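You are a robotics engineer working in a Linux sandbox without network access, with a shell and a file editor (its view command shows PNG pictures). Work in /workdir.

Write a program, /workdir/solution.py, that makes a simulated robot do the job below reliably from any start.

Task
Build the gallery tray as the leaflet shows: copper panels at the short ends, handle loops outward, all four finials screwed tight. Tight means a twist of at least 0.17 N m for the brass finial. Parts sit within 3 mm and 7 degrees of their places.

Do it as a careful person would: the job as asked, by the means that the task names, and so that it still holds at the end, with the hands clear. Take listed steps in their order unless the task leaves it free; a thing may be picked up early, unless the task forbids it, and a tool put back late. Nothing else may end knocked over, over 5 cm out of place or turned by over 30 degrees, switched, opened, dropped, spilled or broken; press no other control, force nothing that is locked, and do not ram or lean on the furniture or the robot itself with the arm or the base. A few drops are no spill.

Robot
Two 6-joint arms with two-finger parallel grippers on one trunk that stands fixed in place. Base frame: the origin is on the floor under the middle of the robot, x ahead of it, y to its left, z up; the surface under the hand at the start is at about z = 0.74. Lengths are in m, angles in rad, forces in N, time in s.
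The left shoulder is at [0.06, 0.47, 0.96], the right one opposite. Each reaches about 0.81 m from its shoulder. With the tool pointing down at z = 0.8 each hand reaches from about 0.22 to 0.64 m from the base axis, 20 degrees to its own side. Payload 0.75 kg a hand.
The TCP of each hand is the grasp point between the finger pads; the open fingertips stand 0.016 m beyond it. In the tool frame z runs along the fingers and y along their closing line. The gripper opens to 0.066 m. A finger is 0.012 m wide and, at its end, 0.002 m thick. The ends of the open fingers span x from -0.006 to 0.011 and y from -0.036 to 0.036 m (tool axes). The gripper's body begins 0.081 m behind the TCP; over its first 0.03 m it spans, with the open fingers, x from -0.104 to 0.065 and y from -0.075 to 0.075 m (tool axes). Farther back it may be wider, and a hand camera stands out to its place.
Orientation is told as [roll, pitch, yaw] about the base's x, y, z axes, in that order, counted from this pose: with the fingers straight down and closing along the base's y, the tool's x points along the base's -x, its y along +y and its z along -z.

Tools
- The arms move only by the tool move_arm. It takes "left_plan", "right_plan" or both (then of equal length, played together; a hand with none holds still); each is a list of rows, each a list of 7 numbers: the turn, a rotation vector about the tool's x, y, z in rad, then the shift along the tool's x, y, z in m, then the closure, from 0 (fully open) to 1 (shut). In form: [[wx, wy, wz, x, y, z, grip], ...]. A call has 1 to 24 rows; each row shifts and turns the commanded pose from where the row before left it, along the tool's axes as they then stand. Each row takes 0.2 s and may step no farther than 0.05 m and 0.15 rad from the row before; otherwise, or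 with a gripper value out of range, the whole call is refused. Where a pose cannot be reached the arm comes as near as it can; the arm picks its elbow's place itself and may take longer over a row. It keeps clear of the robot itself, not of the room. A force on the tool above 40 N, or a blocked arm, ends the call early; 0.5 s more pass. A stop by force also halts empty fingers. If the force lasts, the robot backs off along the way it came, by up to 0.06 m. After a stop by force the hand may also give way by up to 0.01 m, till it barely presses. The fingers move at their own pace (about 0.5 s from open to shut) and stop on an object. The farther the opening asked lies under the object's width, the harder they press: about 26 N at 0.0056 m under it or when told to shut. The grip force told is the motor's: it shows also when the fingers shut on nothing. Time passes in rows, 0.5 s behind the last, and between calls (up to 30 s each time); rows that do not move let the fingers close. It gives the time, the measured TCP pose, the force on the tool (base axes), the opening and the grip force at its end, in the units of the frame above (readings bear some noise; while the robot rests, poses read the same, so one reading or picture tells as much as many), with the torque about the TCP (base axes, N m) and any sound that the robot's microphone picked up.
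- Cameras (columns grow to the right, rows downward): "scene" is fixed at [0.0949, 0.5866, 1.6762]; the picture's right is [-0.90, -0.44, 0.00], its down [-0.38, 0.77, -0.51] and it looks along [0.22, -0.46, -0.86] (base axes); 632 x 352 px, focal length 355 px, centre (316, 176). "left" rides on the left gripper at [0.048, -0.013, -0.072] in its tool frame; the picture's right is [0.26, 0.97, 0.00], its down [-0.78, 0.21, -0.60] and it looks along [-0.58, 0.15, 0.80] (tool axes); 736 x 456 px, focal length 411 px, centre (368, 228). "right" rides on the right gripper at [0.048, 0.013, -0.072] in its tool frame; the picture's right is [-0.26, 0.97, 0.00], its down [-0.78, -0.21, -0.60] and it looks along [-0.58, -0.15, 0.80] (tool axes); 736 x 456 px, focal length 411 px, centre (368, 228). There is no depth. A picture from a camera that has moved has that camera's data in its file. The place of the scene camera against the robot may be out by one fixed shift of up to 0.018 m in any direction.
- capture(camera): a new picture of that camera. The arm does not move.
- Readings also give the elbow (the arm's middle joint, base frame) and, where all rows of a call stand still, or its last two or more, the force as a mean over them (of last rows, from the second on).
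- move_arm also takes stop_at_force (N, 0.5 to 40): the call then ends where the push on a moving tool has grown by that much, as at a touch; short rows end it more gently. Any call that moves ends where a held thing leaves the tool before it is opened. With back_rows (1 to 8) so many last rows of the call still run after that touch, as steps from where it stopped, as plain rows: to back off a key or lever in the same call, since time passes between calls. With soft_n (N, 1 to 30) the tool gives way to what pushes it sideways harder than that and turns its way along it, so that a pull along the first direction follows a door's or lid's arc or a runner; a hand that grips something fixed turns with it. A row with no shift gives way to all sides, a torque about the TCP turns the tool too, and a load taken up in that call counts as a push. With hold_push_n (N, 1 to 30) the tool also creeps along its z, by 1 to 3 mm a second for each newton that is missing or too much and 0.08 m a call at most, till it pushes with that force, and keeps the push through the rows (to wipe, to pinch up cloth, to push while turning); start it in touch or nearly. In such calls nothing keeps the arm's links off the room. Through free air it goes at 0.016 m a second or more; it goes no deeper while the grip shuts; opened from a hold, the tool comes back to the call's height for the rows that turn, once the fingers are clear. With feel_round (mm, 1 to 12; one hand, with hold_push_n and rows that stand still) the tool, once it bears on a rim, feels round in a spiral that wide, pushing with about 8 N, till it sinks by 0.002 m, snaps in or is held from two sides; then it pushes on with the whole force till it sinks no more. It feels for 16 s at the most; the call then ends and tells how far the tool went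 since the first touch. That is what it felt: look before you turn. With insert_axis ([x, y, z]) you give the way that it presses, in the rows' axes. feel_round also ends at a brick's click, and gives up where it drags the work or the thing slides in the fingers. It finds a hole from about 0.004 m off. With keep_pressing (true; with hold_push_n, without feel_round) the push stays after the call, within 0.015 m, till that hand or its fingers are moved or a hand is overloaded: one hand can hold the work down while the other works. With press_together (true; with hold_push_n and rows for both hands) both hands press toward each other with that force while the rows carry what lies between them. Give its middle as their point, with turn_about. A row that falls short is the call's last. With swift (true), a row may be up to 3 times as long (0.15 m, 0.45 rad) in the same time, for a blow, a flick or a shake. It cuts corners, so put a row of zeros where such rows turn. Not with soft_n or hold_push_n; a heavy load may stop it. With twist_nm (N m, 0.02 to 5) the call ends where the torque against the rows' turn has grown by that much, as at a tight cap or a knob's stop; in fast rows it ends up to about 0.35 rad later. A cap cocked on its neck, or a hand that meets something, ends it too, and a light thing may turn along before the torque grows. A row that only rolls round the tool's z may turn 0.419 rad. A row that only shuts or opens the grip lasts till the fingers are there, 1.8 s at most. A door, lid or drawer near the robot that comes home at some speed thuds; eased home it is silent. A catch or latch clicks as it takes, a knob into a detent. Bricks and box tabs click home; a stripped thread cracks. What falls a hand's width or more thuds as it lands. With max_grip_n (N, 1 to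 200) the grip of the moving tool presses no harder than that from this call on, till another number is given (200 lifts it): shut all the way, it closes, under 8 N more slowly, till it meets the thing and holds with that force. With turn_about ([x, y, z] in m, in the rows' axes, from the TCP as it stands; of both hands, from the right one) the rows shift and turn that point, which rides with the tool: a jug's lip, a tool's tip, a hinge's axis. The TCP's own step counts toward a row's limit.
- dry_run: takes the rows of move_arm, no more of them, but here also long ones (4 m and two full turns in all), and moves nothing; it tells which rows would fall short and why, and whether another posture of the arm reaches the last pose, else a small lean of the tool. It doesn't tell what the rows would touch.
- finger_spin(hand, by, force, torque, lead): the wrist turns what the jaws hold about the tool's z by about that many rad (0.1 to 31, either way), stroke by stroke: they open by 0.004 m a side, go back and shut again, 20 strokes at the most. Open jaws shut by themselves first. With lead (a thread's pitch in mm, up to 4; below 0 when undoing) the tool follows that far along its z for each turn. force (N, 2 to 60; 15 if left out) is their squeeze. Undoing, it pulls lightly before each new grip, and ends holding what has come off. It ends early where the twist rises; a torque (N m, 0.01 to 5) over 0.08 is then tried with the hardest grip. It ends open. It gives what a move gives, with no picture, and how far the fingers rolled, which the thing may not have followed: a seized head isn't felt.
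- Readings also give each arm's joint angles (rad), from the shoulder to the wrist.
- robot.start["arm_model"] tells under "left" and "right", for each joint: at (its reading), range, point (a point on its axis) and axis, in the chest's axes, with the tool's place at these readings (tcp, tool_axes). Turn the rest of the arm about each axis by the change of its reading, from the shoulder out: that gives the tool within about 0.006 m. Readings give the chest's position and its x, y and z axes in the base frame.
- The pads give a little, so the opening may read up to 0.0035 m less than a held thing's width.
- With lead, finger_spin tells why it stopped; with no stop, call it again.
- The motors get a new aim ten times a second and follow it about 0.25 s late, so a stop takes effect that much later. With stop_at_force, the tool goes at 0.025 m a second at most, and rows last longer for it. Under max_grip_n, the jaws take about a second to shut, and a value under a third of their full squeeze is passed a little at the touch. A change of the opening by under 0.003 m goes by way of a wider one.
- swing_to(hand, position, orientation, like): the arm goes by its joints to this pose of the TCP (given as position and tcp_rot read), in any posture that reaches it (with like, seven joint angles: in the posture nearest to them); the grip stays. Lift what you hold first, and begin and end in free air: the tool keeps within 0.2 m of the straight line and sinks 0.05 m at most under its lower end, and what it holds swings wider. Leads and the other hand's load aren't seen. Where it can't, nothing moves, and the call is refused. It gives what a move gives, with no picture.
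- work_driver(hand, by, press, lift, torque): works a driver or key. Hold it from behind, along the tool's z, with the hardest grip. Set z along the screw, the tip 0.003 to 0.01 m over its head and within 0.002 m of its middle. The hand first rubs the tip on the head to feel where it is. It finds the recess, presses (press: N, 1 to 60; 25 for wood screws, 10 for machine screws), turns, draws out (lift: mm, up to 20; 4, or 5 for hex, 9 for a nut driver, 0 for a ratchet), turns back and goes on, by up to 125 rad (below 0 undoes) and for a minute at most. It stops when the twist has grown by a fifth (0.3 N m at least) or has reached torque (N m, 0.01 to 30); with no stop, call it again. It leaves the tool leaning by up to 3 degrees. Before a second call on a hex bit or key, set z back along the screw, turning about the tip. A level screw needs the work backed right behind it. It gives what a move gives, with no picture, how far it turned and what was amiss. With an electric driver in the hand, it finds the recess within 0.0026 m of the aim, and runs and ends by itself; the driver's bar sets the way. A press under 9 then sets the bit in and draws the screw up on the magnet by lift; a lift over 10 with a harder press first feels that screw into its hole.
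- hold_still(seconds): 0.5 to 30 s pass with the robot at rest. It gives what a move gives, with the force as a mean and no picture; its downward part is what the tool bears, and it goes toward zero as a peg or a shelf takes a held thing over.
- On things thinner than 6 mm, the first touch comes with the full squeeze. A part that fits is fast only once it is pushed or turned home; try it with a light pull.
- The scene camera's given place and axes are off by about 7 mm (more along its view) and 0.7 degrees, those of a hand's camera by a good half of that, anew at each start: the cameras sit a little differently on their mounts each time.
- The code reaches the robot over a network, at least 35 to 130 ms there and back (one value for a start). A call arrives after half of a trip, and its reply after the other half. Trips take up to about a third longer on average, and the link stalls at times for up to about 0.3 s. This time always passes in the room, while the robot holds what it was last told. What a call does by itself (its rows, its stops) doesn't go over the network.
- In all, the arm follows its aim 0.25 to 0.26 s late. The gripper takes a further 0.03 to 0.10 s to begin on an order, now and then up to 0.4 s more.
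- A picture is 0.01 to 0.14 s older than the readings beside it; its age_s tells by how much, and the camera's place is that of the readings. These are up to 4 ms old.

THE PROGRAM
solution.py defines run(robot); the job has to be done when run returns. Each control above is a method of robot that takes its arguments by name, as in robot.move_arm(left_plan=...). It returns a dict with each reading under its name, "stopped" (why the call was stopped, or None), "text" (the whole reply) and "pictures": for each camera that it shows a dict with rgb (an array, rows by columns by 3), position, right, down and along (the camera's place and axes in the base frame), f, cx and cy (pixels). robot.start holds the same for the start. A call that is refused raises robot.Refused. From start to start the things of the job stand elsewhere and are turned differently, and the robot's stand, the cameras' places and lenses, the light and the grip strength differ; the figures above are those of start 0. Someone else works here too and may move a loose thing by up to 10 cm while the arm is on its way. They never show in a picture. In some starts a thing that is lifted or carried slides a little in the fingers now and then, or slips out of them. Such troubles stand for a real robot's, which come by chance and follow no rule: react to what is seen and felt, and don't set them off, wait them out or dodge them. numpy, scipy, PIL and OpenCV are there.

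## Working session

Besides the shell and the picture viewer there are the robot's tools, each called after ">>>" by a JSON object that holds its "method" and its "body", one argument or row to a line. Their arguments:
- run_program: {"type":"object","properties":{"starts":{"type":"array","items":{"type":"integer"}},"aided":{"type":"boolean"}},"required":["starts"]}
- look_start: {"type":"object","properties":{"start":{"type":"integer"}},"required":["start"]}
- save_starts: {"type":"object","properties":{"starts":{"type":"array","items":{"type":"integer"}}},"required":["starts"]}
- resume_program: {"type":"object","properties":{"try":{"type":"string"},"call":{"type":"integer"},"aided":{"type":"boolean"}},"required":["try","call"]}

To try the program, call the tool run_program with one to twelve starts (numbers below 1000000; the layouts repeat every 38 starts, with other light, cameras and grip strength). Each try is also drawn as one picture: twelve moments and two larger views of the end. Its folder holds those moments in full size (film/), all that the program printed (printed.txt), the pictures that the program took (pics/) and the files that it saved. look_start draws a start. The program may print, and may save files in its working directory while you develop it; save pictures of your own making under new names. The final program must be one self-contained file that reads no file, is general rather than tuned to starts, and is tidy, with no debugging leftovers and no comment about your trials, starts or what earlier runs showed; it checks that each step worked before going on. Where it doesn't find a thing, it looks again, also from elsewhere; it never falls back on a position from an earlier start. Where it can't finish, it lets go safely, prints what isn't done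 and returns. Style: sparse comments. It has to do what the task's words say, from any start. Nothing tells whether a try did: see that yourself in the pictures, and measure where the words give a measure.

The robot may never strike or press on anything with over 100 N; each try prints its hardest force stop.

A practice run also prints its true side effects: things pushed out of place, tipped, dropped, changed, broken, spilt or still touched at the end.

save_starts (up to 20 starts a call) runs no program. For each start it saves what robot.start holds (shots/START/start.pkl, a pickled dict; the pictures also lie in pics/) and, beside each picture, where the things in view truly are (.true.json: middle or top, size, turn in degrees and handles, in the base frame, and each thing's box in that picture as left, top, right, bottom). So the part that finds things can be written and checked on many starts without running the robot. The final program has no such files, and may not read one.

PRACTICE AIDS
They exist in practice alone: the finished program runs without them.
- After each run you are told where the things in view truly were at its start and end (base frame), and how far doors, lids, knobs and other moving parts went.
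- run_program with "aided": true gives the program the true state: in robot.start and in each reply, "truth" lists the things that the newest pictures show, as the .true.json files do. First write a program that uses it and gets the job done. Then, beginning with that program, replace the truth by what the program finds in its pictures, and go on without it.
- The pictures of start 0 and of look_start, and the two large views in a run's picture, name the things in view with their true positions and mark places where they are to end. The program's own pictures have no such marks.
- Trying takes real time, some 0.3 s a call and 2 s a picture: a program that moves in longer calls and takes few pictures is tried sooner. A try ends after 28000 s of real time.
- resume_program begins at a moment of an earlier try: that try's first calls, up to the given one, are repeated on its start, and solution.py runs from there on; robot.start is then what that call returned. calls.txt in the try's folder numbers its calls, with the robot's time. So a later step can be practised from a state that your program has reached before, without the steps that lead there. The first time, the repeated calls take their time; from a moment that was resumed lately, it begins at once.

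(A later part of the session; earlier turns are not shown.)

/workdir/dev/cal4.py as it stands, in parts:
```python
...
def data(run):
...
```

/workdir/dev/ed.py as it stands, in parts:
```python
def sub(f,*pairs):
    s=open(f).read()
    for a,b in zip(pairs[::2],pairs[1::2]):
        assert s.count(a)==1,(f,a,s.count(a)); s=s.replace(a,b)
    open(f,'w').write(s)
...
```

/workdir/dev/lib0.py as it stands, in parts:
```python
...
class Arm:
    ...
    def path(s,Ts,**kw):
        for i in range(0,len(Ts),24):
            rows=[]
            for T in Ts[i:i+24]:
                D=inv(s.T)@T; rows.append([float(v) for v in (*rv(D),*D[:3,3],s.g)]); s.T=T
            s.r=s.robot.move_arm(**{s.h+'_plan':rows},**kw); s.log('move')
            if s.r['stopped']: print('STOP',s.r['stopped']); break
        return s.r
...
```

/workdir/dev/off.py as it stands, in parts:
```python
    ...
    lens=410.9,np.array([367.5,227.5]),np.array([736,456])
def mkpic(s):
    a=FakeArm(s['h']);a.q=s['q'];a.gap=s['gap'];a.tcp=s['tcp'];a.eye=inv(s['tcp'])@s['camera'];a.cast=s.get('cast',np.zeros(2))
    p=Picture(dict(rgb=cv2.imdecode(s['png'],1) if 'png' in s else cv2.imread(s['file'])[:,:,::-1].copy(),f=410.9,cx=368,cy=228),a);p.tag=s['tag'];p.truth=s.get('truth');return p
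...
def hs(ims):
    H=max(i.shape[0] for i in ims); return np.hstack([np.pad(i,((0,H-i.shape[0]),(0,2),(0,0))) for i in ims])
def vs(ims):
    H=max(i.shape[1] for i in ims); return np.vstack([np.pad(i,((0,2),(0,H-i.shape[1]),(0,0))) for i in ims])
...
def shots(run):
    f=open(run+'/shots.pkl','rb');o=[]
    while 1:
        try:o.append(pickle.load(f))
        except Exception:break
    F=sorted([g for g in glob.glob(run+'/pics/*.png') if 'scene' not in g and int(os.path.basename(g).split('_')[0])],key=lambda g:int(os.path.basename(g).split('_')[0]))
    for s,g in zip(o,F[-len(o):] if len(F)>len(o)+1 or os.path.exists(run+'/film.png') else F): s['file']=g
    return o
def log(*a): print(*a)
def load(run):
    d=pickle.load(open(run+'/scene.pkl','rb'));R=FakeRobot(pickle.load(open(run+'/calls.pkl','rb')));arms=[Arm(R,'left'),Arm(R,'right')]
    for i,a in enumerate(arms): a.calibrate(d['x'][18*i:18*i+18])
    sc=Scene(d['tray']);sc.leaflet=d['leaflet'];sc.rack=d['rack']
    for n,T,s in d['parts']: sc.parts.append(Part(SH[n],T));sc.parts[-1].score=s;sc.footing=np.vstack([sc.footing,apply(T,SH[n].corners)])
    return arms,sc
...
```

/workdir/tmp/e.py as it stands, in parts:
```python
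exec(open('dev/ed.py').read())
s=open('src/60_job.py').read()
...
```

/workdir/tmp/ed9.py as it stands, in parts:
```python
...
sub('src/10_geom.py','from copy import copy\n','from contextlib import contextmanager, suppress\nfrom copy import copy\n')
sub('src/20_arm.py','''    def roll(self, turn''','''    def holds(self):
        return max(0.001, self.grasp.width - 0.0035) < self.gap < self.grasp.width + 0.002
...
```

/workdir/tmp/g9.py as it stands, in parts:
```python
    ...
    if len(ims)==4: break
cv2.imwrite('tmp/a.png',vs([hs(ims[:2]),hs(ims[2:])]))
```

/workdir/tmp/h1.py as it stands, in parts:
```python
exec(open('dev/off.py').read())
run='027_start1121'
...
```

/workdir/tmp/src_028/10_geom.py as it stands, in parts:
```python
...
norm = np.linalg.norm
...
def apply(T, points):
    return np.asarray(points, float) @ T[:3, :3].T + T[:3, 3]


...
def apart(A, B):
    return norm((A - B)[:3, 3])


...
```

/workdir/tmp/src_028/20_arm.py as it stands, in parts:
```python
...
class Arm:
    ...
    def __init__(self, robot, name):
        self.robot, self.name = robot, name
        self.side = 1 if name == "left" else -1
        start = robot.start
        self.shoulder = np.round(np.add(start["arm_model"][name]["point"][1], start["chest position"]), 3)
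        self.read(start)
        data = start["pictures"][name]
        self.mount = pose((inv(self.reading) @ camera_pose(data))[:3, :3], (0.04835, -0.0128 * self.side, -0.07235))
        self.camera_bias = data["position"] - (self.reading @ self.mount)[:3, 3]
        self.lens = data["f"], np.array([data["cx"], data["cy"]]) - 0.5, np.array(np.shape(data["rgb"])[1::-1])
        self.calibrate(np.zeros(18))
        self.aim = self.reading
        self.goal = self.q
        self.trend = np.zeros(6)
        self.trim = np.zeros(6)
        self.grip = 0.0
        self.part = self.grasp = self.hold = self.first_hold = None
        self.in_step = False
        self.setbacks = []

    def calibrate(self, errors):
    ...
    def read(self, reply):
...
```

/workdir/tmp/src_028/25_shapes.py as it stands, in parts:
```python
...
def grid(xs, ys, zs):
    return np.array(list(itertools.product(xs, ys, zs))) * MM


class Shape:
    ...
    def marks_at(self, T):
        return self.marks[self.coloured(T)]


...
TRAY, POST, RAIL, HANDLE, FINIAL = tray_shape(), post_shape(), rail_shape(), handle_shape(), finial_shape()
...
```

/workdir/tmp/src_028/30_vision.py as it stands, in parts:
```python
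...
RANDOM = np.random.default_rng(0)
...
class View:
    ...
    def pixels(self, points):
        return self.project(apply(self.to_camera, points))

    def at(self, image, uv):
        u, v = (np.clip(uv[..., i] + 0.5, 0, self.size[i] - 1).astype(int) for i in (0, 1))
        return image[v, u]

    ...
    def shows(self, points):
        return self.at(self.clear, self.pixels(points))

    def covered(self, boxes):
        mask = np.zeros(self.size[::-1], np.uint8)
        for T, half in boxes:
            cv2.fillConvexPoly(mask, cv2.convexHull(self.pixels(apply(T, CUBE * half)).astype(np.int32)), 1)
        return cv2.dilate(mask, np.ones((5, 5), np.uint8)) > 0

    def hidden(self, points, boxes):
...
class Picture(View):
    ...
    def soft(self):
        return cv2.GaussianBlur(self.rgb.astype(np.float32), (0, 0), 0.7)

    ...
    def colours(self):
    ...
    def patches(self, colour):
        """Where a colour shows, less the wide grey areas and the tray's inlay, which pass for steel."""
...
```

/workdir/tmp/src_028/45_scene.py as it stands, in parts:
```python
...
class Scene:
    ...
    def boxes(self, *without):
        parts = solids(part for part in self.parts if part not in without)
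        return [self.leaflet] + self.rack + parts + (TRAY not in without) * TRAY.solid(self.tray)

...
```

```bash
cd /workdir; cat src/30_vision.py
```

```text
# ---------------------------------------------------------------- pictures

RANDOM = np.random.default_rng(0)


def camera_pose(data):
    U, _, V = np.linalg.svd(np.c_[data["right"], data["down"], data["along"]])
    return pose(U @ V, data["position"])


def in_boxes(points, boxes):
    """The points in the frame of each box, and the boxes' half sizes."""
    poses, halves = (np.array(column) for column in zip(*boxes))
    return (points - poses[:, None, :3, 3]) @ poses[:, :3, :3], halves[:, None]


class View:
    """What an arm's camera has before it at the joint readings q."""

    def __init__(self, arm, q):
        self.arm, self.q, self.gap = arm, q, arm.gap
        self.f, self.centre, self.size = arm.lens
        self.place()

    def place(self):
        self.tcp = self.arm.true_pose(self.q)
        self.camera = self.tcp @ self.arm.eye
        self.to_camera = inv(self.camera)

    def project(self, P):
        return P[..., :2] / np.maximum(P[..., 2:], 0.005) * self.f + self.centre

    def pixels(self, points):
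        return self.project(apply(self.to_camera, points))

    def at(self, image, uv):
        u, v = (np.clip(uv[..., i] + 0.5, 0, self.size[i] - 1).astype(int) for i in (0, 1))
        return image[v, u]

    def rays(self, uv):
        return np.c_[(uv - self.centre) / self.f, np.ones(len(uv))] @ self.camera[:3, :3].T

    @cached_property
    def clear(self):
        """Where the fingers leave the view free."""
        mask = np.pad(np.ones(self.size[::-1] - 2, np.uint8), 1)
        for side, piece in itertools.product((1, -1), FINGER):
            uv = self.pixels(apply(self.tcp, (piece + Y * self.gap / 2) * [1, side, 1]))
            cv2.fillConvexPoly(mask, cv2.convexHull(uv.astype(np.int32)), 0)
        return cv2.erode(mask, np.ones((7, 7), np.uint8)) > 0

    def shows(self, points):
        return self.at(self.clear, self.pixels(points))

    def covered(self, boxes):
        mask = np.zeros(self.size[::-1], np.uint8)
        for T, half in boxes:
            cv2.fillConvexPoly(mask, cv2.convexHull(self.pixels(apply(T, CUBE * half)).astype(np.int32)), 1)
        return cv2.dilate(mask, np.ones((5, 5), np.uint8)) > 0

    def hidden(self, points, boxes):
        if not boxes:
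            return np.zeros(len(points), bool)
        local, half = in_boxes(np.vstack([points, self.camera[:3, 3]]), boxes)
        ray = local[:, -1:] - local[:, :-1] + 1e-9
        ray /= norm(ray, axis=2, keepdims=True)
        middle, span = -local[:, :-1] / ray, (half - 0.0003) / np.abs(ray)
        enter, leave = (middle - span).max(2), (middle + span).min(2)
        return ((enter > 0) & (enter < leave)).any(0)


class Picture(View):
    def __init__(self, data, arm):
        super().__init__(arm, arm.q)
        self.rgb = np.asarray(data["rgb"])

    @property
    @lru_cache(3)
    def soft(self):
        return cv2.GaussianBlur(self.rgb.astype(np.float32), (0, 0), 0.7)

    @property
    @lru_cache(4)
    def colours(self):
        light = np.log(self.soft + 6)
        red, blue = (light[..., i] - light[..., 1] for i in (0, 2))
        grey = (np.abs(red) < 0.13) & (np.abs(blue + 0.06) < 0.19)
        glare = self.soft[..., :2].min(2) > 235
        copper = (blue < -0.25) & (red + 0.3 * blue > 0.12)
        return {"steel": grey & (self.soft[..., 1] > 45),
                "paper": grey & (self.soft[..., 1] > 120),
                "wood": (red > 0.06) & (red + 1.2 * blue > 0) & (blue > -0.3),
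                "brass": (blue < -0.4) & (red > -0.2) & ~copper | glare,
                "copper": copper | glare,
                "glare": glare,
                "white": cv2.erode(self.rgb.min(2), np.ones((5, 5), np.uint8)) > 150}

    def patches(self, colour):
        """Where a colour shows, less the wide grey areas and the tray's inlay, which pass for steel."""
        mask = self.colours[colour]
        if colour != "steel":
            return cv2.morphologyEx(mask.astype(np.uint8), cv2.MORPH_CLOSE, np.ones((5, 5))) > 0
        light = self.soft[..., 1]
        solid = cv2.morphologyEx(light, cv2.MORPH_OPEN, np.ones((6, 6)))
        grey = cv2.dilate((mask | (light < 50)).astype(np.uint8), np.ones((5, 5)))
        wide = cv2.morphologyEx(light * grey, cv2.MORPH_OPEN, np.ones((61, 61)))
        return mask & (solid > np.maximum(0.6 * light, 1.3 * wide))

    @property
    @lru_cache(3)
    def thin_edges(self):
        """Strength and doubled direction of each colour step, as a complex number."""
        gx, gy = (cv2.Sobel(self.soft, -1, i, 1 - i) for i in (1, 0))
        doubled = ((gx + 1j * gy) ** 2).sum(2)
        thin = cv2.Canny(gx.astype(np.int16), gy.astype(np.int16), 14, 24, L2gradient=True) > 0
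        return (doubled / (np.abs(doubled) + 50 ** 2) * (thin & self.clear)).astype(np.complex64)

    @lru_cache(4)
    def field(self, blur):
        both = cv2.GaussianBlur(np.dstack([self.thin_edges.real, self.thin_edges.imag]), (0, 0), blur) * blur * 2.5
        return both / np.maximum(1, np.hypot(both[..., :1], both[..., 1:])) ** 0.7

    def from_above(self, image, frame, half, cell):
        """The image laid on the frame's xy plane; rows run along y and columns along x."""
        K = np.array([[self.f, 0, self.centre[0]], [0, self.f, self.centre[1]], [0, 0, 1]])
        cells = np.array([[cell, 0, -half[0]], [0, cell, -half[1]], [0, 0, 1]])
        H = K @ (self.to_camera @ frame)[:3, [0, 1, 3]] @ cells
        w, h = (int(round(2 * v / cell)) + 1 for v in half)
        out = cv2.warpPerspective(image, H, (w, h), flags=cv2.INTER_LINEAR | cv2.WARP_INVERSE_MAP)
        out[H[2, 0] * np.arange(w) + H[2, 1] * np.arange(h)[:, None] + H[2, 2] < 0.02] = 0
        return out


# ---------------------------------------------------------------- fitting shapes to pictures

def facing(pic, T, edges, boxes=()):
    """The edge samples that the camera could see on a shape at T, with rods moved out to their outlines."""
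    view = apply(inv(T), pic.camera[:3, 3]) - edges[:, :3]
    aside = np.cross(edges[:, 3:6], view)
    edges = np.c_[edges[:, :3] + aside / norm(aside, axis=1)[:, None] * edges[:, 12:13], edges[:, 3:]]
    edges = edges[np.maximum(*[(edges[:, i:i + 3] * view).sum(1) for i in (6, 9)]) > 0.12 * norm(view, axis=1)]
    return edges[~pic.hidden(apply(T, edges[:, :3]), boxes)]


def nearest_edge(pic, uv, normal, radius, lines):
    """Signed pixels from each sample to the nearest bright line or colour step across it."""
    offsets = np.arange(-radius - 3, radius + 4)
    across = uv[:, None] + normal[:, None] * offsets[:, None]
    along = (normal[:, ::-1] * [1, -1])[:, None]
    P = sum(cv2.remap(pic.soft, (across + k * along).astype(np.float32), None, cv2.INTER_LINEAR,
                      borderMode=cv2.BORDER_REPLICATE) for k in (-1, 0, 1)) / 3
    grey, lines = P.min(2), lines[:, None] > 0
    s = np.where(lines, grey[:, 2:-2] - (grey[:, :-4] + grey[:, 4:]) / 2, norm(P[:, 3:-1] - P[:, 1:-3], axis=2))
    strong = np.where(lines, grey[:, 3:-3] - np.maximum(grey[:, :-6], grey[:, 6:]) > 12,
                      s[:, 1:-1] > np.maximum(9, 0.25 * s.max(1, keepdims=True)))
    peak = strong & (s[:, 1:-1] >= s[:, :-2]) & (s[:, 1:-1] > s[:, 2:])
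    d = offsets[3:-3] + (s[:, 2:] - s[:, :-2]) / 2 / np.maximum(2 * s[:, 1:-1] - s[:, 2:] - s[:, :-2], 1e-6)
    d = np.where(peak, d, 1e3)
    return d[np.arange(len(d)), np.abs(d).argmin(1)]


def edge_misses(pic, T, edges, radius, frame):
    """Pixel misses of the samples in view, and their rates under a twist of the shape about the frame."""
    C, F = pic.to_camera @ T, pic.to_camera @ frame
    edges = edges[pic.shows(apply(T, edges[:, :3]))]
    if not len(edges):
        return np.zeros(0), np.zeros((0, 6))
    P = apply(C, edges[:, :3])
    uv = pic.project(P)
    along = pic.project(P + 1e-4 * edges[:, 3:6] @ C[:3, :3].T) - uv
    normal = along[:, ::-1] * [1, -1] / (norm(along, axis=1)[:, None] + 1e-12)
    rate = np.c_[normal, -(normal * P[:, :2]).sum(1) / P[:, 2]] * pic.f / P[:, 2:] @ F[:3, :3]
    d = nearest_edge(pic, uv, normal, int(np.ceil(radius)), edges[:, 13])
    return d, np.c_[np.cross(apply(inv(F), P), rate), rate]


class Fit:
    """Least squares fit of each picture's edges from the pose T on; the spread bounds the twist about the frame."""

    def __init__(self, edges, T, frame, spread, radii=(3, 2, 1.5, 1.5), x=np.zeros(6)):
        rest = inv(frame) @ T
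        for radius in radii:
            now = frame @ twist(x)
            d, J = map(np.concatenate, zip(*[edge_misses(pic, now @ rest, edges[pic], radius, now) for pic in edges]))
            w = np.clip(1 - (d / radius) ** 2, 0, 1) ** 2
            self.information = J.T @ (J * w[:, None]) + np.diag(1 / spread ** 2)
            x = untwist(twist(x) @ twist(np.linalg.solve(self.information, J.T @ (w * d) - x / spread ** 2)))
        self.x, self.pose = x, frame @ twist(x) @ rest
        self.doubt = np.sqrt(np.diag(inv(self.information)))
        self.count = int((np.abs(d) < 0.8).sum())
        self.match = self.count / (len(d) + 3)
        self.surplus = self.count - len(d) / 3
        self.seen = len(d) / max(1, sum(map(len, edges.values())))


def edge_scores(pic, poses, edges, blur):
    """How well the picture's edges bear out each of many poses."""
    C = (pic.to_camera @ poses).astype(np.float32)
    edges = edges.astype(np.float32)
    turn = C[:, :3, :3].transpose(0, 2, 1)
    P, along = edges[:, :3] @ turn + C[:, None, :3, 3], edges[:, 3:6] @ turn
    eye = -(C[:, None, :3, 3] @ C[:, :3, :3])[:, 0]
    front = np.maximum(*[eye @ n.T - (n * edges[:, :3]).sum(1) for n in (edges[:, 6:9], edges[:, 9:12])])
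    front = front > 0.11 * norm(eye, axis=1)[:, None]
    du, dv = (along[..., i] * P[..., 2] - P[..., i] * along[..., 2] for i in (0, 1))
    uv = pic.project(P)
    found = pic.at(pic.field(blur), uv)
    agree = (found[..., 0] * (dv * dv - du * du) - 2 * found[..., 1] * du * dv) / (du * du + dv * dv + 1e-12)
    return (np.where(pic.at(pic.clear, uv), agree, 0.25) * front).sum(1) / (front.sum(1) + 1)


def mark_pixels(pic, poses, marks):
    C = (pic.to_camera @ poses).astype(np.float32)
    return pic.project(marks.astype(np.float32) @ C[:, :3, :3].transpose(0, 2, 1) + C[:, None, :3, 3])


def colour_scores(pic, poses, shape, marks):
    """The share of the marks in view that show the shape's colour, for each of many poses."""
    uv = mark_pixels(pic, poses, marks)
    clear = pic.at(pic.clear, uv)
    return (pic.at(pic.colours[shape.colour], uv) & clear).sum(1) / (clear.sum(1) + 0.7)


def search(pic, T, edges, frame, spread, blurs=(3, 3, 1.5, 1.5), count=300):
    """The twist about the frame that lays the edges best, by a narrowing random search."""
    edges, best = edges[RANDOM.permutation(len(edges))[:160]], np.zeros((1, 6))
    for i, blur in enumerate(blurs):
        x = np.vstack([best, best[np.arange(count) % len(best)] + RANDOM.normal(size=(count, 6)) * spread * 0.42 ** i])
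        scores = edge_scores(pic, frame @ twists(x) @ (inv(frame) @ T), edges, blur)
        best = x[np.argsort(0.004 * ((x / spread) ** 2).sum(1) - scores)[:5]]
    return best[0]


def refit(pic, T, edges, frame, spread):
    """A fit from T itself, unless a search round it finds a clearly better one."""
    edges = edges[pic.shows(apply(T, edges[:, :3]))]
    near = Fit({pic: edges}, T, frame, spread)
    if len(edges) < 15:
        return near
    far = Fit({pic: edges}, T, frame, spread, x=search(pic, T, edges, frame, spread))
    return far if far.count > 1.08 * near.count + 2 else near


def level_frame(shape, T):
    """An upright frame in the middle of a part, with x along its length."""
    axis = T[:3, np.argmax(shape.half * norm(T[:2, :3], axis=0))]
    return flat(*apply(T, shape.middle), np.arctan2(axis[1], axis[0]))


def locate(pic, shape, T, boxes, play=0.004, lengthwise=1):
    """Fits a resting part near T; None where the picture shows too little of it."""
    frame, boxes = level_frame(shape, T), list(boxes)
    turn = 1e-5 if shape is FINIAL and T[2, 2] > 0.9 else min(0.4, play / shape.half.max())
    spread = np.array([1e-5, 1e-5, turn, play * lengthwise, play, 1e-6])
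    edges = facing(pic, T, shape.edges, boxes + shape.solid(T))
    if len(edges) < 15:
        return None
    starts = T, frame @ twist(search(pic, T, edges, frame, spread)) @ inv(frame) @ T
    spread[5] = 0.0005
    near, far = (Fit({pic: facing(pic, S, shape.edges, boxes + shape.solid(S))}, S, level_frame(shape, S), spread)
                 for S in starts)
    fit = far if far.count > 1.04 * near.count + 2 else near
    marks = shape.marks_at(T)
    marks = marks[~pic.hidden(apply(fit.pose, marks), boxes)]
    fit.colour = colour_scores(pic, fit.pose[None], shape, marks)[0]
    return fit if fit.count > 20 else None


def blobs(pic, shape, mask, level):
    """The pixels of the mask, each with a weight that is 0 where its patch is too small or large for the shape."""
    mask = cv2.morphologyEx((mask & pic.clear).astype(np.uint8), cv2.MORPH_OPEN, np.ones((2, 2)))
    _, labels, stats, _ = cv2.connectedComponentsWithStats(mask)
    v, u = np.nonzero(mask)
    area, rays = stats[labels[v, u], 4], pic.rays(np.c_[u, v])
    depth = (level - pic.camera[2, 3]) / np.minimum(rays[:, 2], -1e-3)
    return rays, (area > 12) * (area * (depth / pic.f) ** 2 < 8 * shape.half.max() ** 2) * (depth < 0.5) / np.sqrt(area)


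def colour_guesses(pic, shape, mask, poses):
    """Spins the poses at random and slides each till one of its marks is on a pixel of the mask."""
    rays, weight = blobs(pic, shape, mask, poses[:, 2, 3].mean())
    if not weight.any():
        return poses[:0]
    rays = rays[RANDOM.choice(len(rays), len(poses), p=weight / weight.sum())]
    poses = twists(RANDOM.uniform(0, 2 * PI, (len(poses), 1)) * np.eye(6)[2]) @ poses
    chances = shape.coloured(poses) * RANDOM.random((len(poses), len(shape.marks)))
    marks = (poses[:, :3, :3] @ shape.marks[chances.argmax(1), :, None])[..., 0] + poses[:, :3, 3]
    poses[:, :3, 3] += pic.camera[:3, 3] + rays * (marks[:, 2:] - pic.camera[2, 3]) / rays[:, 2:] - marks
    return poses


def detect(pic, shape, mask, rest, boxes, allowed):
    """All parts of a shape that rest, as in the pose rest, where allowed(middles) lets them."""
    poses = np.tile(rest, (4000 if shape.half.max() < 0.03 else 30000, 1, 1))
    poses = colour_guesses(pic, shape, mask, poses)
    poses = poses[allowed(poses[:, :3] @ np.r_[shape.middle, 1])]
    scores = colour_scores(pic, poses, shape, shape.marks_at(rest))
    order = np.argsort(-scores)[:min(1500, (scores > 0.6).sum())]
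    scores = scores[order] + edge_scores(pic, poses[order], RANDOM.permutation(shape.sharp_edges)[:120], 3)
    poses, found = poses[order][np.argsort(-scores)][:(scores > 0.9).sum()], []
    for _ in range(12):
        if not len(poses):
            break
        fit = locate(pic, shape, poses[0], boxes, 0.003, 1 + shape.half.max() / 0.04)
        middles = poses[:, :3] @ np.r_[shape.middle, 1]
        keep = norm(middles - middles[0], axis=1) > 0.008
        good = fit and fit.match > 0.5 and fit.colour > 0.6
        if good and not any(overlap(shape, fit.pose, other.pose) for other in found):
            found.append(fit)
            keep &= (np.abs(apply(inv(fit.pose), middles) - shape.middle) > 1.5 * shape.half + 0.008).any(1)
        poses = poses[keep]
    return found


def overlap(shape, A, B):
    return (np.abs(apply(inv(A) @ B, shape.middle) - shape.middle) < 1.2 * shape.half + 0.008).all()


def find_tumbled(shape, rests, leaning, hints, boxes):
    """The best fit to several pictures of a part that lies as in one of the rests, or leans from there; or None.

    The hints tell for each picture where it shows the part's colour.
    """
    edges, centre = RANDOM.permutation(shape.sharp_edges)[:120], shift(*shape.middle)
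    levers = np.hypot(np.roll(shape.half, 1), np.roll(shape.half, 2))
    spread = np.r_[np.minimum(1 / levers, 45), np.maximum(shape.half / 0.03, 1)] * MM
    poses = RANDOM.choice(rests, 10000)
    if leaning:
        poses = twists(RANDOM.normal(size=(len(poses), 6)) * 0.45) @ poses
        lowest = (poses[:, 2:3, :3] @ shape.corners.T).min(2)
        poses[:, :3, 3] = Z * (TABLE + RANDOM.exponential(0.02, lowest.shape) - lowest)
    else:
        spread *= np.maximum(0.01, np.r_[rests[0][2, :3] ** 2, 1 - rests[0][2, :3] ** 2])

    def colour(poses, blur):
        shown = shape.coloured(poses)
        found = sum(pic.at(cv2.GaussianBlur(hint, (0, 0), blur), mark_pixels(pic, poses, shape.marks))
                    for pic, hint in hints.items())
        return (found * shown).sum(1) / shown.sum(1) / len(hints)

    def score(poses, blur):
        return colour(poses, blur / 2) + sum(edge_scores(pic, poses, edges, blur) for pic in hints) / len(hints)

    poses = np.concatenate([colour_guesses(pic, shape, hint > 0.9, poses) for pic, hint in hints.items()])
    if not len(poses):
        return None
    poses = poses[np.argsort(0.2 * RANDOM.random(len(poses)) - colour(poses, 1.5))[:4000]]
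    scores = score(poses, 3)
    for keep, step in (120, 4), (80, 3), (60, 3), (40, 2), (30, 2), (20, 1.5), (12, 1), (12, 0.6):
        steps = RANDOM.normal(size=(2000 // keep, 6)) * spread * np.linspace(0, step, 2000 // keep)[:, None]
        tries = poses[np.argsort(-scores)[:keep], None] @ (centre @ twists(steps) @ inv(centre))
        scores = score(tries.reshape(-1, 4, 4), 3 if keep > 40 else 1.5).reshape(keep, -1)
        poses, scores = tries[np.arange(keep), scores.argmax(1)], scores.max(1)
    fits = [Fit({pic: facing(pic, T, shape.edges, boxes + shape.solid(T)) for pic in hints}, T, T @ centre, 3 * spread)
            for T in poses if shape.heights(T)[0] > TABLE - 0.005]
    for fit in fits:
        fit.worth = fit.surplus * colour(fit.pose[None], 0.7)[0] * (1 if leaning else 1.15)
        if shape in PANELS:
            fit.worth *= np.clip((max(match_flowers(pic, fit.pose, 0)[0] for pic in hints) - 0.11) / 0.15, 0, 2)
    return max(fits, key=lambda fit: fit.worth, default=None)


def without_mean(image, weight):
    blurred, share = (cv2.GaussianBlur(v, (0, 0), 12) for v in (image * weight, weight))
    return (image - blurred / (share + 1e-3)) * weight


@cache
def flower_pattern():
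    """The openings in a panel's face, in cells of 0.4 mm."""
    x, z = np.meshgrid(np.arange(-165, 166) * 0.4, np.arange(-70, 71) * 0.4)
    w = x % 25 - 12.5 + 1j * z
    w = np.abs(w) * np.exp(1j * (np.angle(w) % (PI / 4) - PI / 8))
    petals = ((np.hypot((w.real - 7.9) / 3.9, w.imag / 2.1) < 1) & (np.abs(x) < 50)).astype(np.float32)
    return without_mean(cv2.GaussianBlur(petals, (0, 0), 1), np.ones_like(petals))


def match_flowers(pic, T, turn):
    """Slides and turns a panel in its own plane till its flowers match: the score, the pose, and a point in view."""
    side = np.sign(apply(inv(T), pic.camera[:3, 3])[1])
    face, half, cell = T @ pose(rot_x(-PI / 2), (0, 0.0015 * side, 0.0195)), np.array([0.066, 0.028]), 0.0004
    light = pic.from_above(np.log(pic.soft + 15), face, half, cell)
    clear = cv2.erode(pic.from_above(pic.clear.astype(np.float32), face, half, cell), np.ones((5, 5))) > 0.99
    if clear[35:105].sum() < 500:
        return 0, T, T[:3, 3]
    change = norm(light - np.median(light[35:105][clear[35:105]], 0), axis=2)
    seen = without_mean(change / (change + 0.25), clear.astype(np.float32))
    pivot, pattern, found = np.array([np.median(np.nonzero(clear)[1]), 70]), flower_pattern(), []
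    about = face @ shift(*pivot * cell - half)
    for a in np.arange(-turn, turn + 0.001, 0.015):
        turned = cv2.warpAffine(pattern, cv2.getRotationMatrix2D(pivot, -a / DEG, 1), pattern.shape[::-1])
        _, score, _, where = cv2.minMaxLoc(cv2.matchTemplate(np.pad(seen, 28), turned, cv2.TM_CCORR))
        found.append((score * (1 - 0.5 * min(abs(a), 0.05)), flat(*np.subtract(where, 28) * cell, 0, a)))
    score, step = max(found, key=first)
    return score / norm(seen) / max(5, norm(pattern * clear)), about @ step @ inv(about) @ T, about[:3, 3]
```

```bash
cd /workdir; export OMP_NUM_THREADS=1; cat > tmp/h2.py <<'EOF'
exec(open('dev/off.py').read())
run='runs/028_start1149'
arms,sc=load(run);S=shots(run);ims=[]
for i in (18,19):
    p=mkpic(S[i]);ims.append(p.rgb[:,:,::-1]);ims.append(np.dstack([p.colours['paper']*255]*3).astype(np.uint8))
for P in ([.55,.119,.78],[.295,.203,.78]):
    i=min([i for i in range(20,50) if mkpic(S[i]).shows(np.array([P]))[0]] or [20],key=lambda i:norm(S[i]['camera'][:3,3]-P));p=mkpic(S[i]);print(i,S[i]['h'],p.pixels(np.array([P])),norm(S[i]['camera'][:3,3]-P))
    ims.append(p.rgb[:,:,::-1]);ims.append(np.dstack([p.patches('steel')*255]*3).astype(np.uint8))
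ims=[cv2.resize(np.ascontiguousarray(i),None,fx=.45,fy=.45,interpolation=cv2.INTER_AREA) for i in ims]
cv2.imwrite('tmp/a.png',vs([hs(ims[:4]),hs(ims[4:])]))
print(sc.leaflet)
EOF
python3 tmp/h2.py; grep -h "leaflet None" runs/0{1,2}*/log.txt | wc -l;  grep -l "leaflet None" runs/0{1,2}*/log.txt; grep -h "] leaflet" runs/02*/log.txt | wc -l
```

```text
36 left [[402.69   7.66]] 0.20840046037707022
39 left [[420.07 178.06]] 0.27059494057806055
(array([[ 0.87,  0.  ,  0.5 ,  0.71],
       [ 0.  ,  1.  ,  0.  ,  0.  ],
       [-0.5 ,  0.  ,  0.87,  0.82],
       [ 0.  ,  0.  ,  0.  ,  1.  ]]), array([0.1 , 0.7 , 0.15]))
1
runs/028_start1149/log.txt
61
```

View /workdir/tmp/a.png

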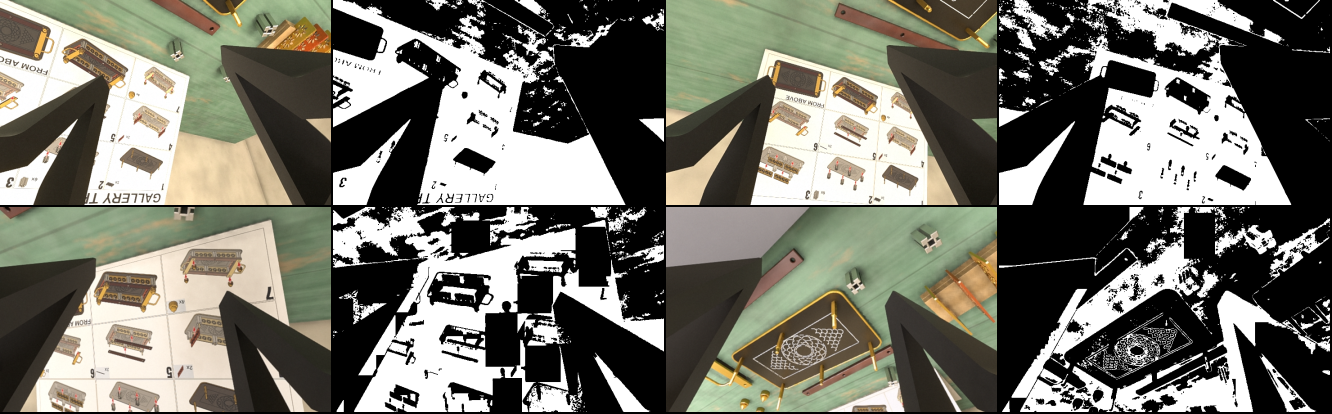

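```bash
cd /workdir; export OMP_NUM_THREADS=1; cat > tmp/h3.py <<'EOF'
exec(open('dev/off.py').read())
out=[]
for run in sorted(glob.glob('runs/0[12]*')):
    if not os.path.exists(run+'/scene.pkl') or not os.path.exists(run+'/shots.pkl') or run<'runs/018' or '026' in run: continue
    try: arms,sc=load(run);S=shots(run)[:48];S[47]['file']
    except Exception as e: continue
    for h in 'left','right':
        acc={k:[] for k in ('table','finger','post','paper','brass','copper','wood')}
        for i,s in enumerate(S):
            if s['h']!=h: continue
            p=mkpic(s);im=p.soft
            acc['finger'].append(im[cv2.erode((~p.clear).astype(np.uint8),np.ones((31,31)))>0][::50])
            G=grid(range(260,560,10),range(-450,450,10),[740]);G=G[p.shows(G)];uv=p.pixels(G);uv=uv[~p.at(p.covered(sc.boxes()),uv)];acc['table'].append(p.at(im,uv))
            T,hf=sc.leaflet;G=apply(T,grid([-100],range(-180,180,10),range(-130,130,10)));G=G[p.shows(G)&(apply(p.to_camera,G)[:,2]>.03)];acc['paper'].append(p.at(im,p.pixels(G)))
            for q in sc.parts:
                G=apply(q.pose,q.shape.marks_at(q.pose));G=G[p.shows(G)&~p.hidden(G,sc.boxes(q))]
                if apart(q.pose,p.camera)<.36: acc['post' if q.shape is POST else q.shape.colour].append(p.at(im,p.pixels(G)))
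        r={}
        for k,v in acc.items():
            v=np.vstack(v) if v else np.zeros((0,3));v=v[v.max(1)<250] if len(v) else v
            L=np.log(v+6);r[k]=np.median(np.c_[L[:,0]-L[:,1],L[:,2]-L[:,1],v[:,1]],0) if len(v)>8 else np.full(3,np.nan)
        out.append((run,h,r))
pickle.dump(out,open('tmp/cast.pkl','wb'))
EOF
time python3 tmp/h3.py; cat > tmp/h4.py <<'EOF'
import pickle,numpy as np
np.set_printoptions(precision=3,suppress=True,linewidth=200)
o=pickle.load(open('tmp/cast.pkl','rb'));print(len(o))
A={k:np.array([r[k] for _,_,r in o]) for k in o[0][2]}
for k,v in A.items(): print(k,np.isfinite(v[:,0]).sum(),'mean',np.nanmean(v,0),'sd',np.nanstd(v,0),'min',np.nanmin(v,0),'max',np.nanmax(v,0),'| -table sd',np.nanstd((v-A['table'])[:,:2],0),'-finger sd',np.nanstd((v-A['finger'])[:,:2],0))
for run,h,r in o:
    if '1149' in run: print(h,r)
EOF
python3 tmp/h4.py
```

```text
134
table 134 mean [ -0.192  -0.171 156.316] sd [ 0.035  0.037 18.483] min [ -0.294  -0.257 114.502] max [ -0.119  -0.067 208.267] | -table sd [0. 0.] -finger sd [0.012 0.015]
finger 134 mean [ 0.002 -0.108 35.197] sd [0.037 0.04  6.696] min [-0.088 -0.221 20.246] max [ 0.08  -0.006 53.132] | -table sd [0.012 0.015] -finger sd [0. 0.]
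post 75 mean [  0.029  -0.102 159.597] sd [ 0.033  0.039 19.927] min [ -0.041  -0.192 123.077] max [  0.099  -0.018 211.761] | -table sd [0.012 0.019] -finger sd [0.008 0.027]
paper 134 mean [  0.021  -0.069 165.667] sd [ 0.031  0.041 21.135] min [ -0.057  -0.225 125.851] max [  0.094   0.032 219.336] | -table sd [0.015 0.021] -finger sd [0.014 0.021]
brass 134 mean [  0.19   -0.841 117.585] sd [ 0.034  0.052 16.662] min [ 0.091 -0.956 79.299] max [  0.264  -0.717 158.923] | -table sd [0.021 0.033] -finger sd [0.016 0.042]
copper 67 mean [ 0.547 -0.535 77.376] sd [ 0.044  0.048 11.981] min [ 0.396 -0.654 49.725] max [  0.62   -0.421 109.212] | -table sd [0.037 0.032] -finger sd [0.033 0.036]
wood 134 mean [ 0.273 -0.138 81.412] sd [ 0.063  0.045 15.161] min [ 0.074 -0.239 50.541] max [  0.388   0.046 124.758] | -table sd [0.052 0.02 ] -finger sd [0.054 0.026]
left {'table': array([ -0.124,  -0.199, 169.592], dtype=float32), 'finger': array([ 0.073, -0.136, 45.685], dtype=float32), 'post': array([  0.088,  -0.135, 196.194], dtype=float32), 'paper': array([  0.039,  -0.165, 163.063], dtype=float32), 'brass': array([  0.239,  -0.86 , 136.304], dtype=float32), 'copper': array([ 0.615, -0.564, 97.107], dtype=float32), 'wood': array([ 0.333, -0.18 , 84.735], dtype=float32)}
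right {'table': array([ -0.119,  -0.237, 186.346], dtype=float32), 'finger': array([ 0.08 , -0.172, 49.18 ], dtype=float32), 'post': array([nan, nan, nan]), 'paper': array([  0.029,  -0.225, 166.448], dtype=float32), 'brass': array([  0.251,  -0.956, 146.358], dtype=float32), 'copper': array([nan, nan, nan]), 'wood': array([ 0.388, -0.22 , 86.971], dtype=float32)}
real	1m24.150s
user	1m10.818s
sys	0m2.171s
```

```bash
cd /workdir; export OMP_NUM_THREADS=1; grep -n "colours\|patches" src/4*.py src/6*.py src/7*.py | cut -c1-130; python3 - <<'EOF'
s=open('tmp/h3.py').read()
s=s.replace("r[k]=np.median(np.c_[L[:,0]-L[:,1],L[:,2]-L[:,1],v[:,1]],0) if len(v)>8 else np.full(3,np.nan)","r[k]=RANDOM.permutation(np.c_[L[:,0]-L[:,1],L[:,2]-L[:,1],v[:,1]])[:3000]")
s=s.replace("acc={k","per=[];acc={k").replace("            G=grid(range(260","            L=np.log(p.rgb[~p.clear][::40]+6.);per.append(np.median(L[:,[0,2]]-L[:,1:2],0))\n            G=grid(range(260").replace("out.append((run,h,r))","out.append((run,h,r,np.array(per)))").replace('cast.pkl','cast2.pkl')
exec(s)
EOF
cat > tmp/h4.py <<'EOF'
import pickle,numpy as np
np.set_printoptions(precision=3,suppress=True,linewidth=200)
o=pickle.load(open('tmp/cast2.pkl','rb'))
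print('per-picture sd',np.mean([p.std(0) for *_,p in o],0),'first9 vs all',np.std([np.median(p[:9],0)-np.median(p,0) for *_,p in o],0), 'vs eroded',np.mean([np.median(p,0)-np.median(r['finger'][:,:2],0) for *_,r,p in o],0),np.std([np.median(p,0)-np.median(r['finger'][:,:2],0) for *_,r,p in o],0))
A={k:np.vstack([r[k]-np.r_[np.median(p,0),0] for _,_,r,p in o]) for k in o[0][2]}
for k,v in A.items(): print(k,*[np.percentile(v[:,i],[2,10,25,50,75,90,98]) for i in (0,1)])
def old(r,b,g):
    cop=(b<-.25)&(r+.3*b>.12)
    return dict(steel=(abs(r)<.13)&(abs(b+.06)<.19)&(g>45),wood=(r>.06)&(r+1.2*b>0)&(b>-.3),brass=(b<-.4)&(r>-.2)&~cop,copper=cop)
def new(r,b,g):
    cop=(b<-.14)&(r+.3*b>.15)
    return dict(steel=(abs(r-.01)<.1)&(abs(b-.02)<.15)&(g>45),steel2=(abs(r-.02)<.08)&(abs(b-.02)<.12)&(g>45),wood=(r>.06)&(r+1.2*b>.13)&(b>-.19),brass=(b<-.29)&(r>-.2)&~cop,copper=cop)
for f in old,new:
  for k in A:
    R=[{c:m.mean() for c,m in f(*(r[k]-np.r_[np.median(p,0),0]*(f is new)).T).items()} for _,_,r,p in o if len(r[k])>30]
    print(f.__name__,k,' '.join('%s %.2f[%.2f %.2f]'%(c,np.mean(x),min(x),max(x)) for c in R[0] for x in [[q[c] for q in R]]))
EOF
python3 tmp/h4.py
```

```text
src/40_calib.py:9:    metal = cv2.blur((pic.colours["brass"] | pic.colours["copper"]).astype(np.float32), (15, 15)) > 0.3
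src/45_scene.py:33:    paper, seen = (sum(pic.from_above((pic.clear & (pic.colours["paper"] | all_)).astype(np.float32),
src/45_scene.py:189:        shown = 1 - 0.5 * pic.colours["glare"] * (shape.colour != "steel")
src/45_scene.py:190:        return np.where(pic.patches(shape.colour) & ~unsure, shown, 0.4 * blocked).astype(np.float32)
src/65_see.py:10:        edges = edges[~pic.at(pic.colours["white"], pic.pixels(apply(T, edges[:, :3])))]
per-picture sd [0.009 0.017] first9 vs all [0.005 0.008] vs eroded [-0.004 -0.006] [0.005 0.005]
table [-0.24  -0.223 -0.207 -0.189 -0.169 -0.137  0.029] [-0.129 -0.09  -0.075 -0.059 -0.042 -0.028 -0.012]
finger [-0.187 -0.048 -0.019  0.004  0.024  0.042  0.075] [-0.105 -0.062 -0.031  0.005  0.047  0.078  0.112]
post [-0.184  0.004  0.016  0.028  0.037  0.045  0.055] [-0.081 -0.042 -0.011  0.024  0.054  0.074  0.104]
paper [-0.206 -0.025  0.01   0.027  0.061  0.159  0.26 ] [-0.381 -0.093 -0.019  0.043  0.064  0.08   0.105]
brass [-0.061  0.021  0.105  0.196  0.227  0.254  0.316] [-1.046 -0.902 -0.82  -0.743 -0.649 -0.466 -0.08 ]
copper [0.134 0.277 0.389 0.553 0.608 0.652 0.758] [-0.774 -0.591 -0.49  -0.417 -0.353 -0.275 -0.196]
wood [-0.206 -0.037  0.198  0.286  0.339  0.383  0.443] [-0.151 -0.089 -0.059 -0.027  0.018  0.074  0.111]
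old table steel 0.10[0.01 0.66] wood 0.00[0.00 0.02] brass 0.01[0.00 0.06] copper 0.00[0.00 0.00]
old finger steel 0.21[0.06 0.80] wood 0.01[0.00 0.18] brass 0.00[0.00 0.01] copper 0.00[0.00 0.00]
old post steel 0.97[0.76 1.00] wood 0.00[0.00 0.01] brass 0.00[0.00 0.04] copper 0.00[0.00 0.00]
old paper steel 0.79[0.52 0.92] wood 0.08[0.04 0.22] brass 0.03[0.00 0.10] copper 0.00[0.00 0.03]
old brass steel 0.02[0.00 0.09] wood 0.00[0.00 0.00] brass 0.95[0.80 1.00] copper 0.00[0.00 0.01]
old copper steel 0.00[0.00 0.05] wood 0.00[0.00 0.01] brass 0.03[0.00 0.11] copper 0.92[0.74 1.00]
old wood steel 0.09[0.00 0.33] wood 0.84[0.42 1.00] brass 0.00[0.00 0.04] copper 0.02[0.00 0.23]
new table steel 0.03[0.01 0.06] steel2 0.02[0.00 0.05] wood 0.00[0.00 0.02] brass 0.01[0.00 0.06] copper 0.00[0.00 0.00]
new finger steel 0.20[0.05 0.79] steel2 0.20[0.05 0.78] wood 0.01[0.00 0.05] brass 0.00[0.00 0.01] copper 0.00[0.00 0.00]
new post steel 0.96[0.76 1.00] steel2 0.96[0.75 1.00] wood 0.00[0.00 0.00] brass 0.00[0.00 0.00] copper 0.00[0.00 0.00]
new paper steel 0.76[0.51 0.91] steel2 0.73[0.41 0.89] wood 0.09[0.02 0.17] brass 0.03[0.00 0.06] copper 0.00[0.00 0.01]
new brass steel 0.01[0.00 0.10] steel2 0.01[0.00 0.05] wood 0.00[0.00 0.01] brass 0.95[0.80 1.00] copper 0.00[0.00 0.01]
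new copper steel 0.00[0.00 0.04] steel2 0.00[0.00 0.03] wood 0.00[0.00 0.02] brass 0.01[0.00 0.06] copper 0.94[0.81 1.00]
new wood steel 0.06[0.00 0.27] steel2 0.04[0.00 0.20] wood 0.85[0.47 1.00] brass 0.00[0.00 0.02] copper 0.01[0.00 0.12]
```

```bash
cd /workdir; export OMP_NUM_THREADS=1; python3 - <<'EOF'
exec(open('dev/ed.py').read())
sub('src/30_vision.py','''        self.rgb = np.asarray(data["rgb"])
''','''        self.rgb = np.asarray(data["rgb"])
        fingers = np.log(self.rgb[~self.clear][::40] + np.float32(6))
        arm.casts.append(np.median(fingers - fingers[:, 1:2], 0))  # being grey, they show the colour cast
''','''        light = np.log(self.soft + 6)
''','''        light = np.log(self.soft + 6) - np.median(self.arm.casts, 0)
''',"(np.abs(red) < 0.13) & (np.abs(blue + 0.06) < 0.19)","(np.abs(red - 0.02) < 0.09) & (np.abs(blue - 0.02) < 0.14)",
"(blue < -0.25) & (red + 0.3 * blue > 0.12)","(blue < -0.14) & (red + 0.3 * blue > 0.15)",
"(red + 1.2 * blue > 0) & (blue > -0.3)","(red + 1.2 * blue > 0.13) & (blue > -0.19)","(blue < -0.4) & (red > -0.2)","(blue < -0.29) & (red > -0.2)",
'"paper": grey & (self.soft[..., 1] > 120)','"paper": grey & (self.soft[..., 1] > 120) | glare')
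sub('src/20_arm.py',"        self.setbacks = []\n","        self.setbacks, self.casts = [], []\n")
sub('dev/off.py',"a.cast=s.get('cast',np.zeros(2))","a.casts=CASTS.setdefault((s.get('file','').split('/pics')[0],s['h']),[])","def mkpic","CASTS={}\ndef mkpic")
EOF
cat tmp/d4.py; echo ----; cat tmp/d6.py; echo ----; cat tmp/g3.py; sed -n 120,178p src/25_shapes.py
```

```text
import sys
A=sys.argv[1];sys.argv=['x']
exec(open('tmp/d3.py').read());_C=CASES;_case=case
exec(open('dev/paper.py').read())
ALL[0]=1
for i in eval(A):
    sc,sh,pics=case(i);arms,sc0=load(CASES[i][0]);sc.rack_slots=[p.pose for p in sc0.parts if p.shape in PANELS];t=time.time()
    b=Builder.__new__(Builder);b.arms,b.scene=arms,sc;n=len(sc.parts)
    for q in sc.parts: q.tight=True
    _m=sc.missing;sc.missing=lambda s:(s is sh and len(sc.parts)==n)
    sc.recover(pics);del sc.missing;o.clear()
    if len(sc.parts)==n: print(i,sh.name,'NOT FOUND',flush=True);continue
    p=sc.parts[-1];d='%s up%s %s'%((p.middle*1e3).astype(int),np.abs(p.pose[2,:3]).round(1),'SEATED'*(p.slot is not None))
    b.under_way=p,None
    try:
        for k in range(8):
            if p.slot is not None: break
            b.advance(sh)
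        else: o.append('LOOP')
    except Failed as e: o.append('FAIL %s'%e)
    print(i,sh.name,d,'; '.join(o),round(time.time()-t),flush=True)
----
exec(open('tmp/d5.py').read())
I=[i for i,c in enumerate(CASES) if 'panel' in c[1]]
for i in I[int(ARGS[0])::2]:
    sc,sh,pics=case(i);f=sc.best_guess(sh,pics)
    if not f: print(i,'none');continue
    print(i,CASES[i][0][-4:],'w%d'%f.worth,'err%d'%truth_err(i,sh,f.pose),[int(match_flowers(p,f.pose,0)[0]*100) for p in pics],flush=True)
----
exec(open('dev/off.py').read())
def log(*a): pass
for run in sys.argv[1:]:
    run='runs/'+run;S=shots(run);arms,sc0=load(run);t=time.time()
    n=next(i for i,s in enumerate(S) if s['scene'] and s['scene'][1]);m=next(i for i,s in enumerate(S) if s['scene'])
    sc=Scene(sc0.tray);sc.leaflet=sc0.leaflet
    close=[mkpic(s) for s in S[m+2:n]]
    sc.gather([mkpic(s) for s in S[m:m+2]]+close,[x for p in close for sh in SLOTS for x in sc.sight(p,sh)])
    err=[min([norm(p.middle-q.middle) for q in sc0.parts if q.shape is p.shape]+[.9])*1e3 for p in sc.parts]
    print(run[-8:],len(sc0.parts),len(sc.parts),'max diff %.1f'%max(err),'min score %.2f'%min(p.score for p in sc.parts),int(time.time()-t),flush=True)
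def rail_shape():
    holes = [ring((x, 0, z), r, step=2) for x in (-125, 0, 125) for r, z in ((4.5, 9), (3.5, 8))]
    return Shape("rail", "wood", np.vstack([slab(137, 11, 0, 8.4, 6), both_ways_up(9, *holes)]),
                 grid(np.linspace(-133, 133, 12), (-7, 7), [9]), [box(137, 11, 0, 9)], 2, 9)


def handle_shape():
    loop = [rod((s * 35, 15, 12.3), (s * 34.5, 30, 15.5), 2.9) for s in (1, -1)]
    loop.append(rod((-18, 46.8, 19.3), (18, 46.8, 19.3), 2.9))
    holes = [ring((x, 0, 13), 3.6, step=1.2) for x in (-62.5, 62.5)]
    marks = np.vstack([grid(np.linspace(-70, 70, 6), (-8, 8), [13]), grid((-35, 35), (19, 24, 29), [14.5]),
                       grid(np.linspace(-18, 18, 6), [46.8], [19.3])])
    boxes = [box(74.5, 12, 9, 13), box(50, 10, 0, 9), box(33, 2.5, 17, 22, y=47)]
    boxes += [box(2.5, 16, 11, 20, x, 28) for x in (-35, 35)]
    return Shape("handle", "brass", np.vstack([slab(74.4, 11.8, 9.2, 13, 4), *loop, *holes]), marks, boxes, 1)


def finial_shape():
    knurl = around(16, segment((11.6, 0, 1), (11.6, 0, 11), (0.16 * X, 0.16 * X)))  # short normals: seen side on only
    onion = [segment((0, 0, z - 1), (0, 0, z + 1), (0.17 * n, -0.17 * n), 1, radius=s * r)
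             for z, r in ((17, 8.8), (19, 7.6), (21, 5.8), (23, 3.6), (25, 1.9)) for n in (X, Y) for s in (1, -1)]
    edges = np.vstack([ring((0, 0, 0), 11.4, (90, 180), step=1.5), ring((0, 0, 11.3), 11.8, (0, 90), step=1.5),
                       ring((0, 0, 16.8), 7.6, step=1.5, radius=1.5), ring((0, 0, 28), 0.9, step=0.7),
                       rod((0, 0, 1), (0, 0, 11), 11.9), knurl, *onion])
    marks = np.vstack([ring((0, 0, z), r, step=8)[:, :3] for z, r in ((2, 9.5), (11, 9.5), (24, 0.5))])
    return Shape("finial", "brass", edges, marks, [box(10, 10, 0, 12), box(7, 7, 12, 20), box(2, 2, 20, 28)], 12)


def tray_shape():
    line = {"line": 1, "step": 3}
    frame = around(2, segment((-108, 47, 0), (108, 47, 0), **line), segment((108, -47, 0), (108, 47, 0), **line))
    scales = [ring((53 + 8 * k, (j - (5 - k) / 2) * 13, 0), 6.4, start=-1.15, sweep=2.3, line=1, step=4)
              for k in range(6) for j in range(6 - k)]
    rim = around(2, segment((-127, 82.1, -0.2), (127, 82.1, -0.2)), segment((144.7, -64, -0.2), (144.7, 64, -0.2)),
                 *[ring((s * 126.7, 64.1, -0.2), 18, start=(1 - s) * PI / 4, sweep=PI / 2) for s in (1, -1)])
    studs, boxes = [], [box(147, 84.5, -10, 0)]
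    for x, y in STUDS:
        top = 65 if x else 47.5
        stud = np.vstack([around(4, segment((3.2, 3.2, 1), (3.2, 3.2, 37), (X, Y))),
                          rod((0, 0, 40), (0, 0, top - 2), 2.7)])
        studs.append(moved(shift(x * MM, y * MM), stud))
        boxes.append(box(2.8, 2.8, 0, top, x, y))
    inlay = np.vstack([frame, around(2, *scales)] + [ring((0, 0, 0), r, **line) for r in (47, 20, 16.9)])
    shape = Shape("tray", None, np.vstack([inlay, rim, *studs]), None, boxes)
    shape.inlay, shape.border = inlay, np.vstack([frame, rim[::2]])
    return shape


STUDS = [(x, y) for x in (-125, 0, 125) for y in (-62.5, 62.5)]
TRAY, POST, RAIL, HANDLE, FINIAL = tray_shape(), post_shape(), rail_shape(), handle_shape(), finial_shape()
PANELS = BRASS, COPPER = panel_shape("brass"), panel_shape("copper")

# Two convex pieces of a finger; y counts outward from its pad.
FINGER = [np.array(piece) * MM for piece in (
    [(8.5, 0, 16.5), (8.5, 2, 16.5), (-2, 0, 16.5), (-2, 2, 16.5), (15, 3, -27), (15, 20, -27), (-32, 5, -42),
     (-32, 24, -42), (5, 4, -55), (5, 26, -55), (-25, 4, -58)],
    [(x, y, z) for x, z, inner, outer in ((15, -27, 3, 20), (20.5, -35, 4.5, 24), (23.5, -43, 5, 27),
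                                          (23, -51, 5.5, 27), (19, -57, 5.5, 27), (8, -75, 6, 27), (-10, -75, 6, 27))
     for y in (inner, outer)])]
```

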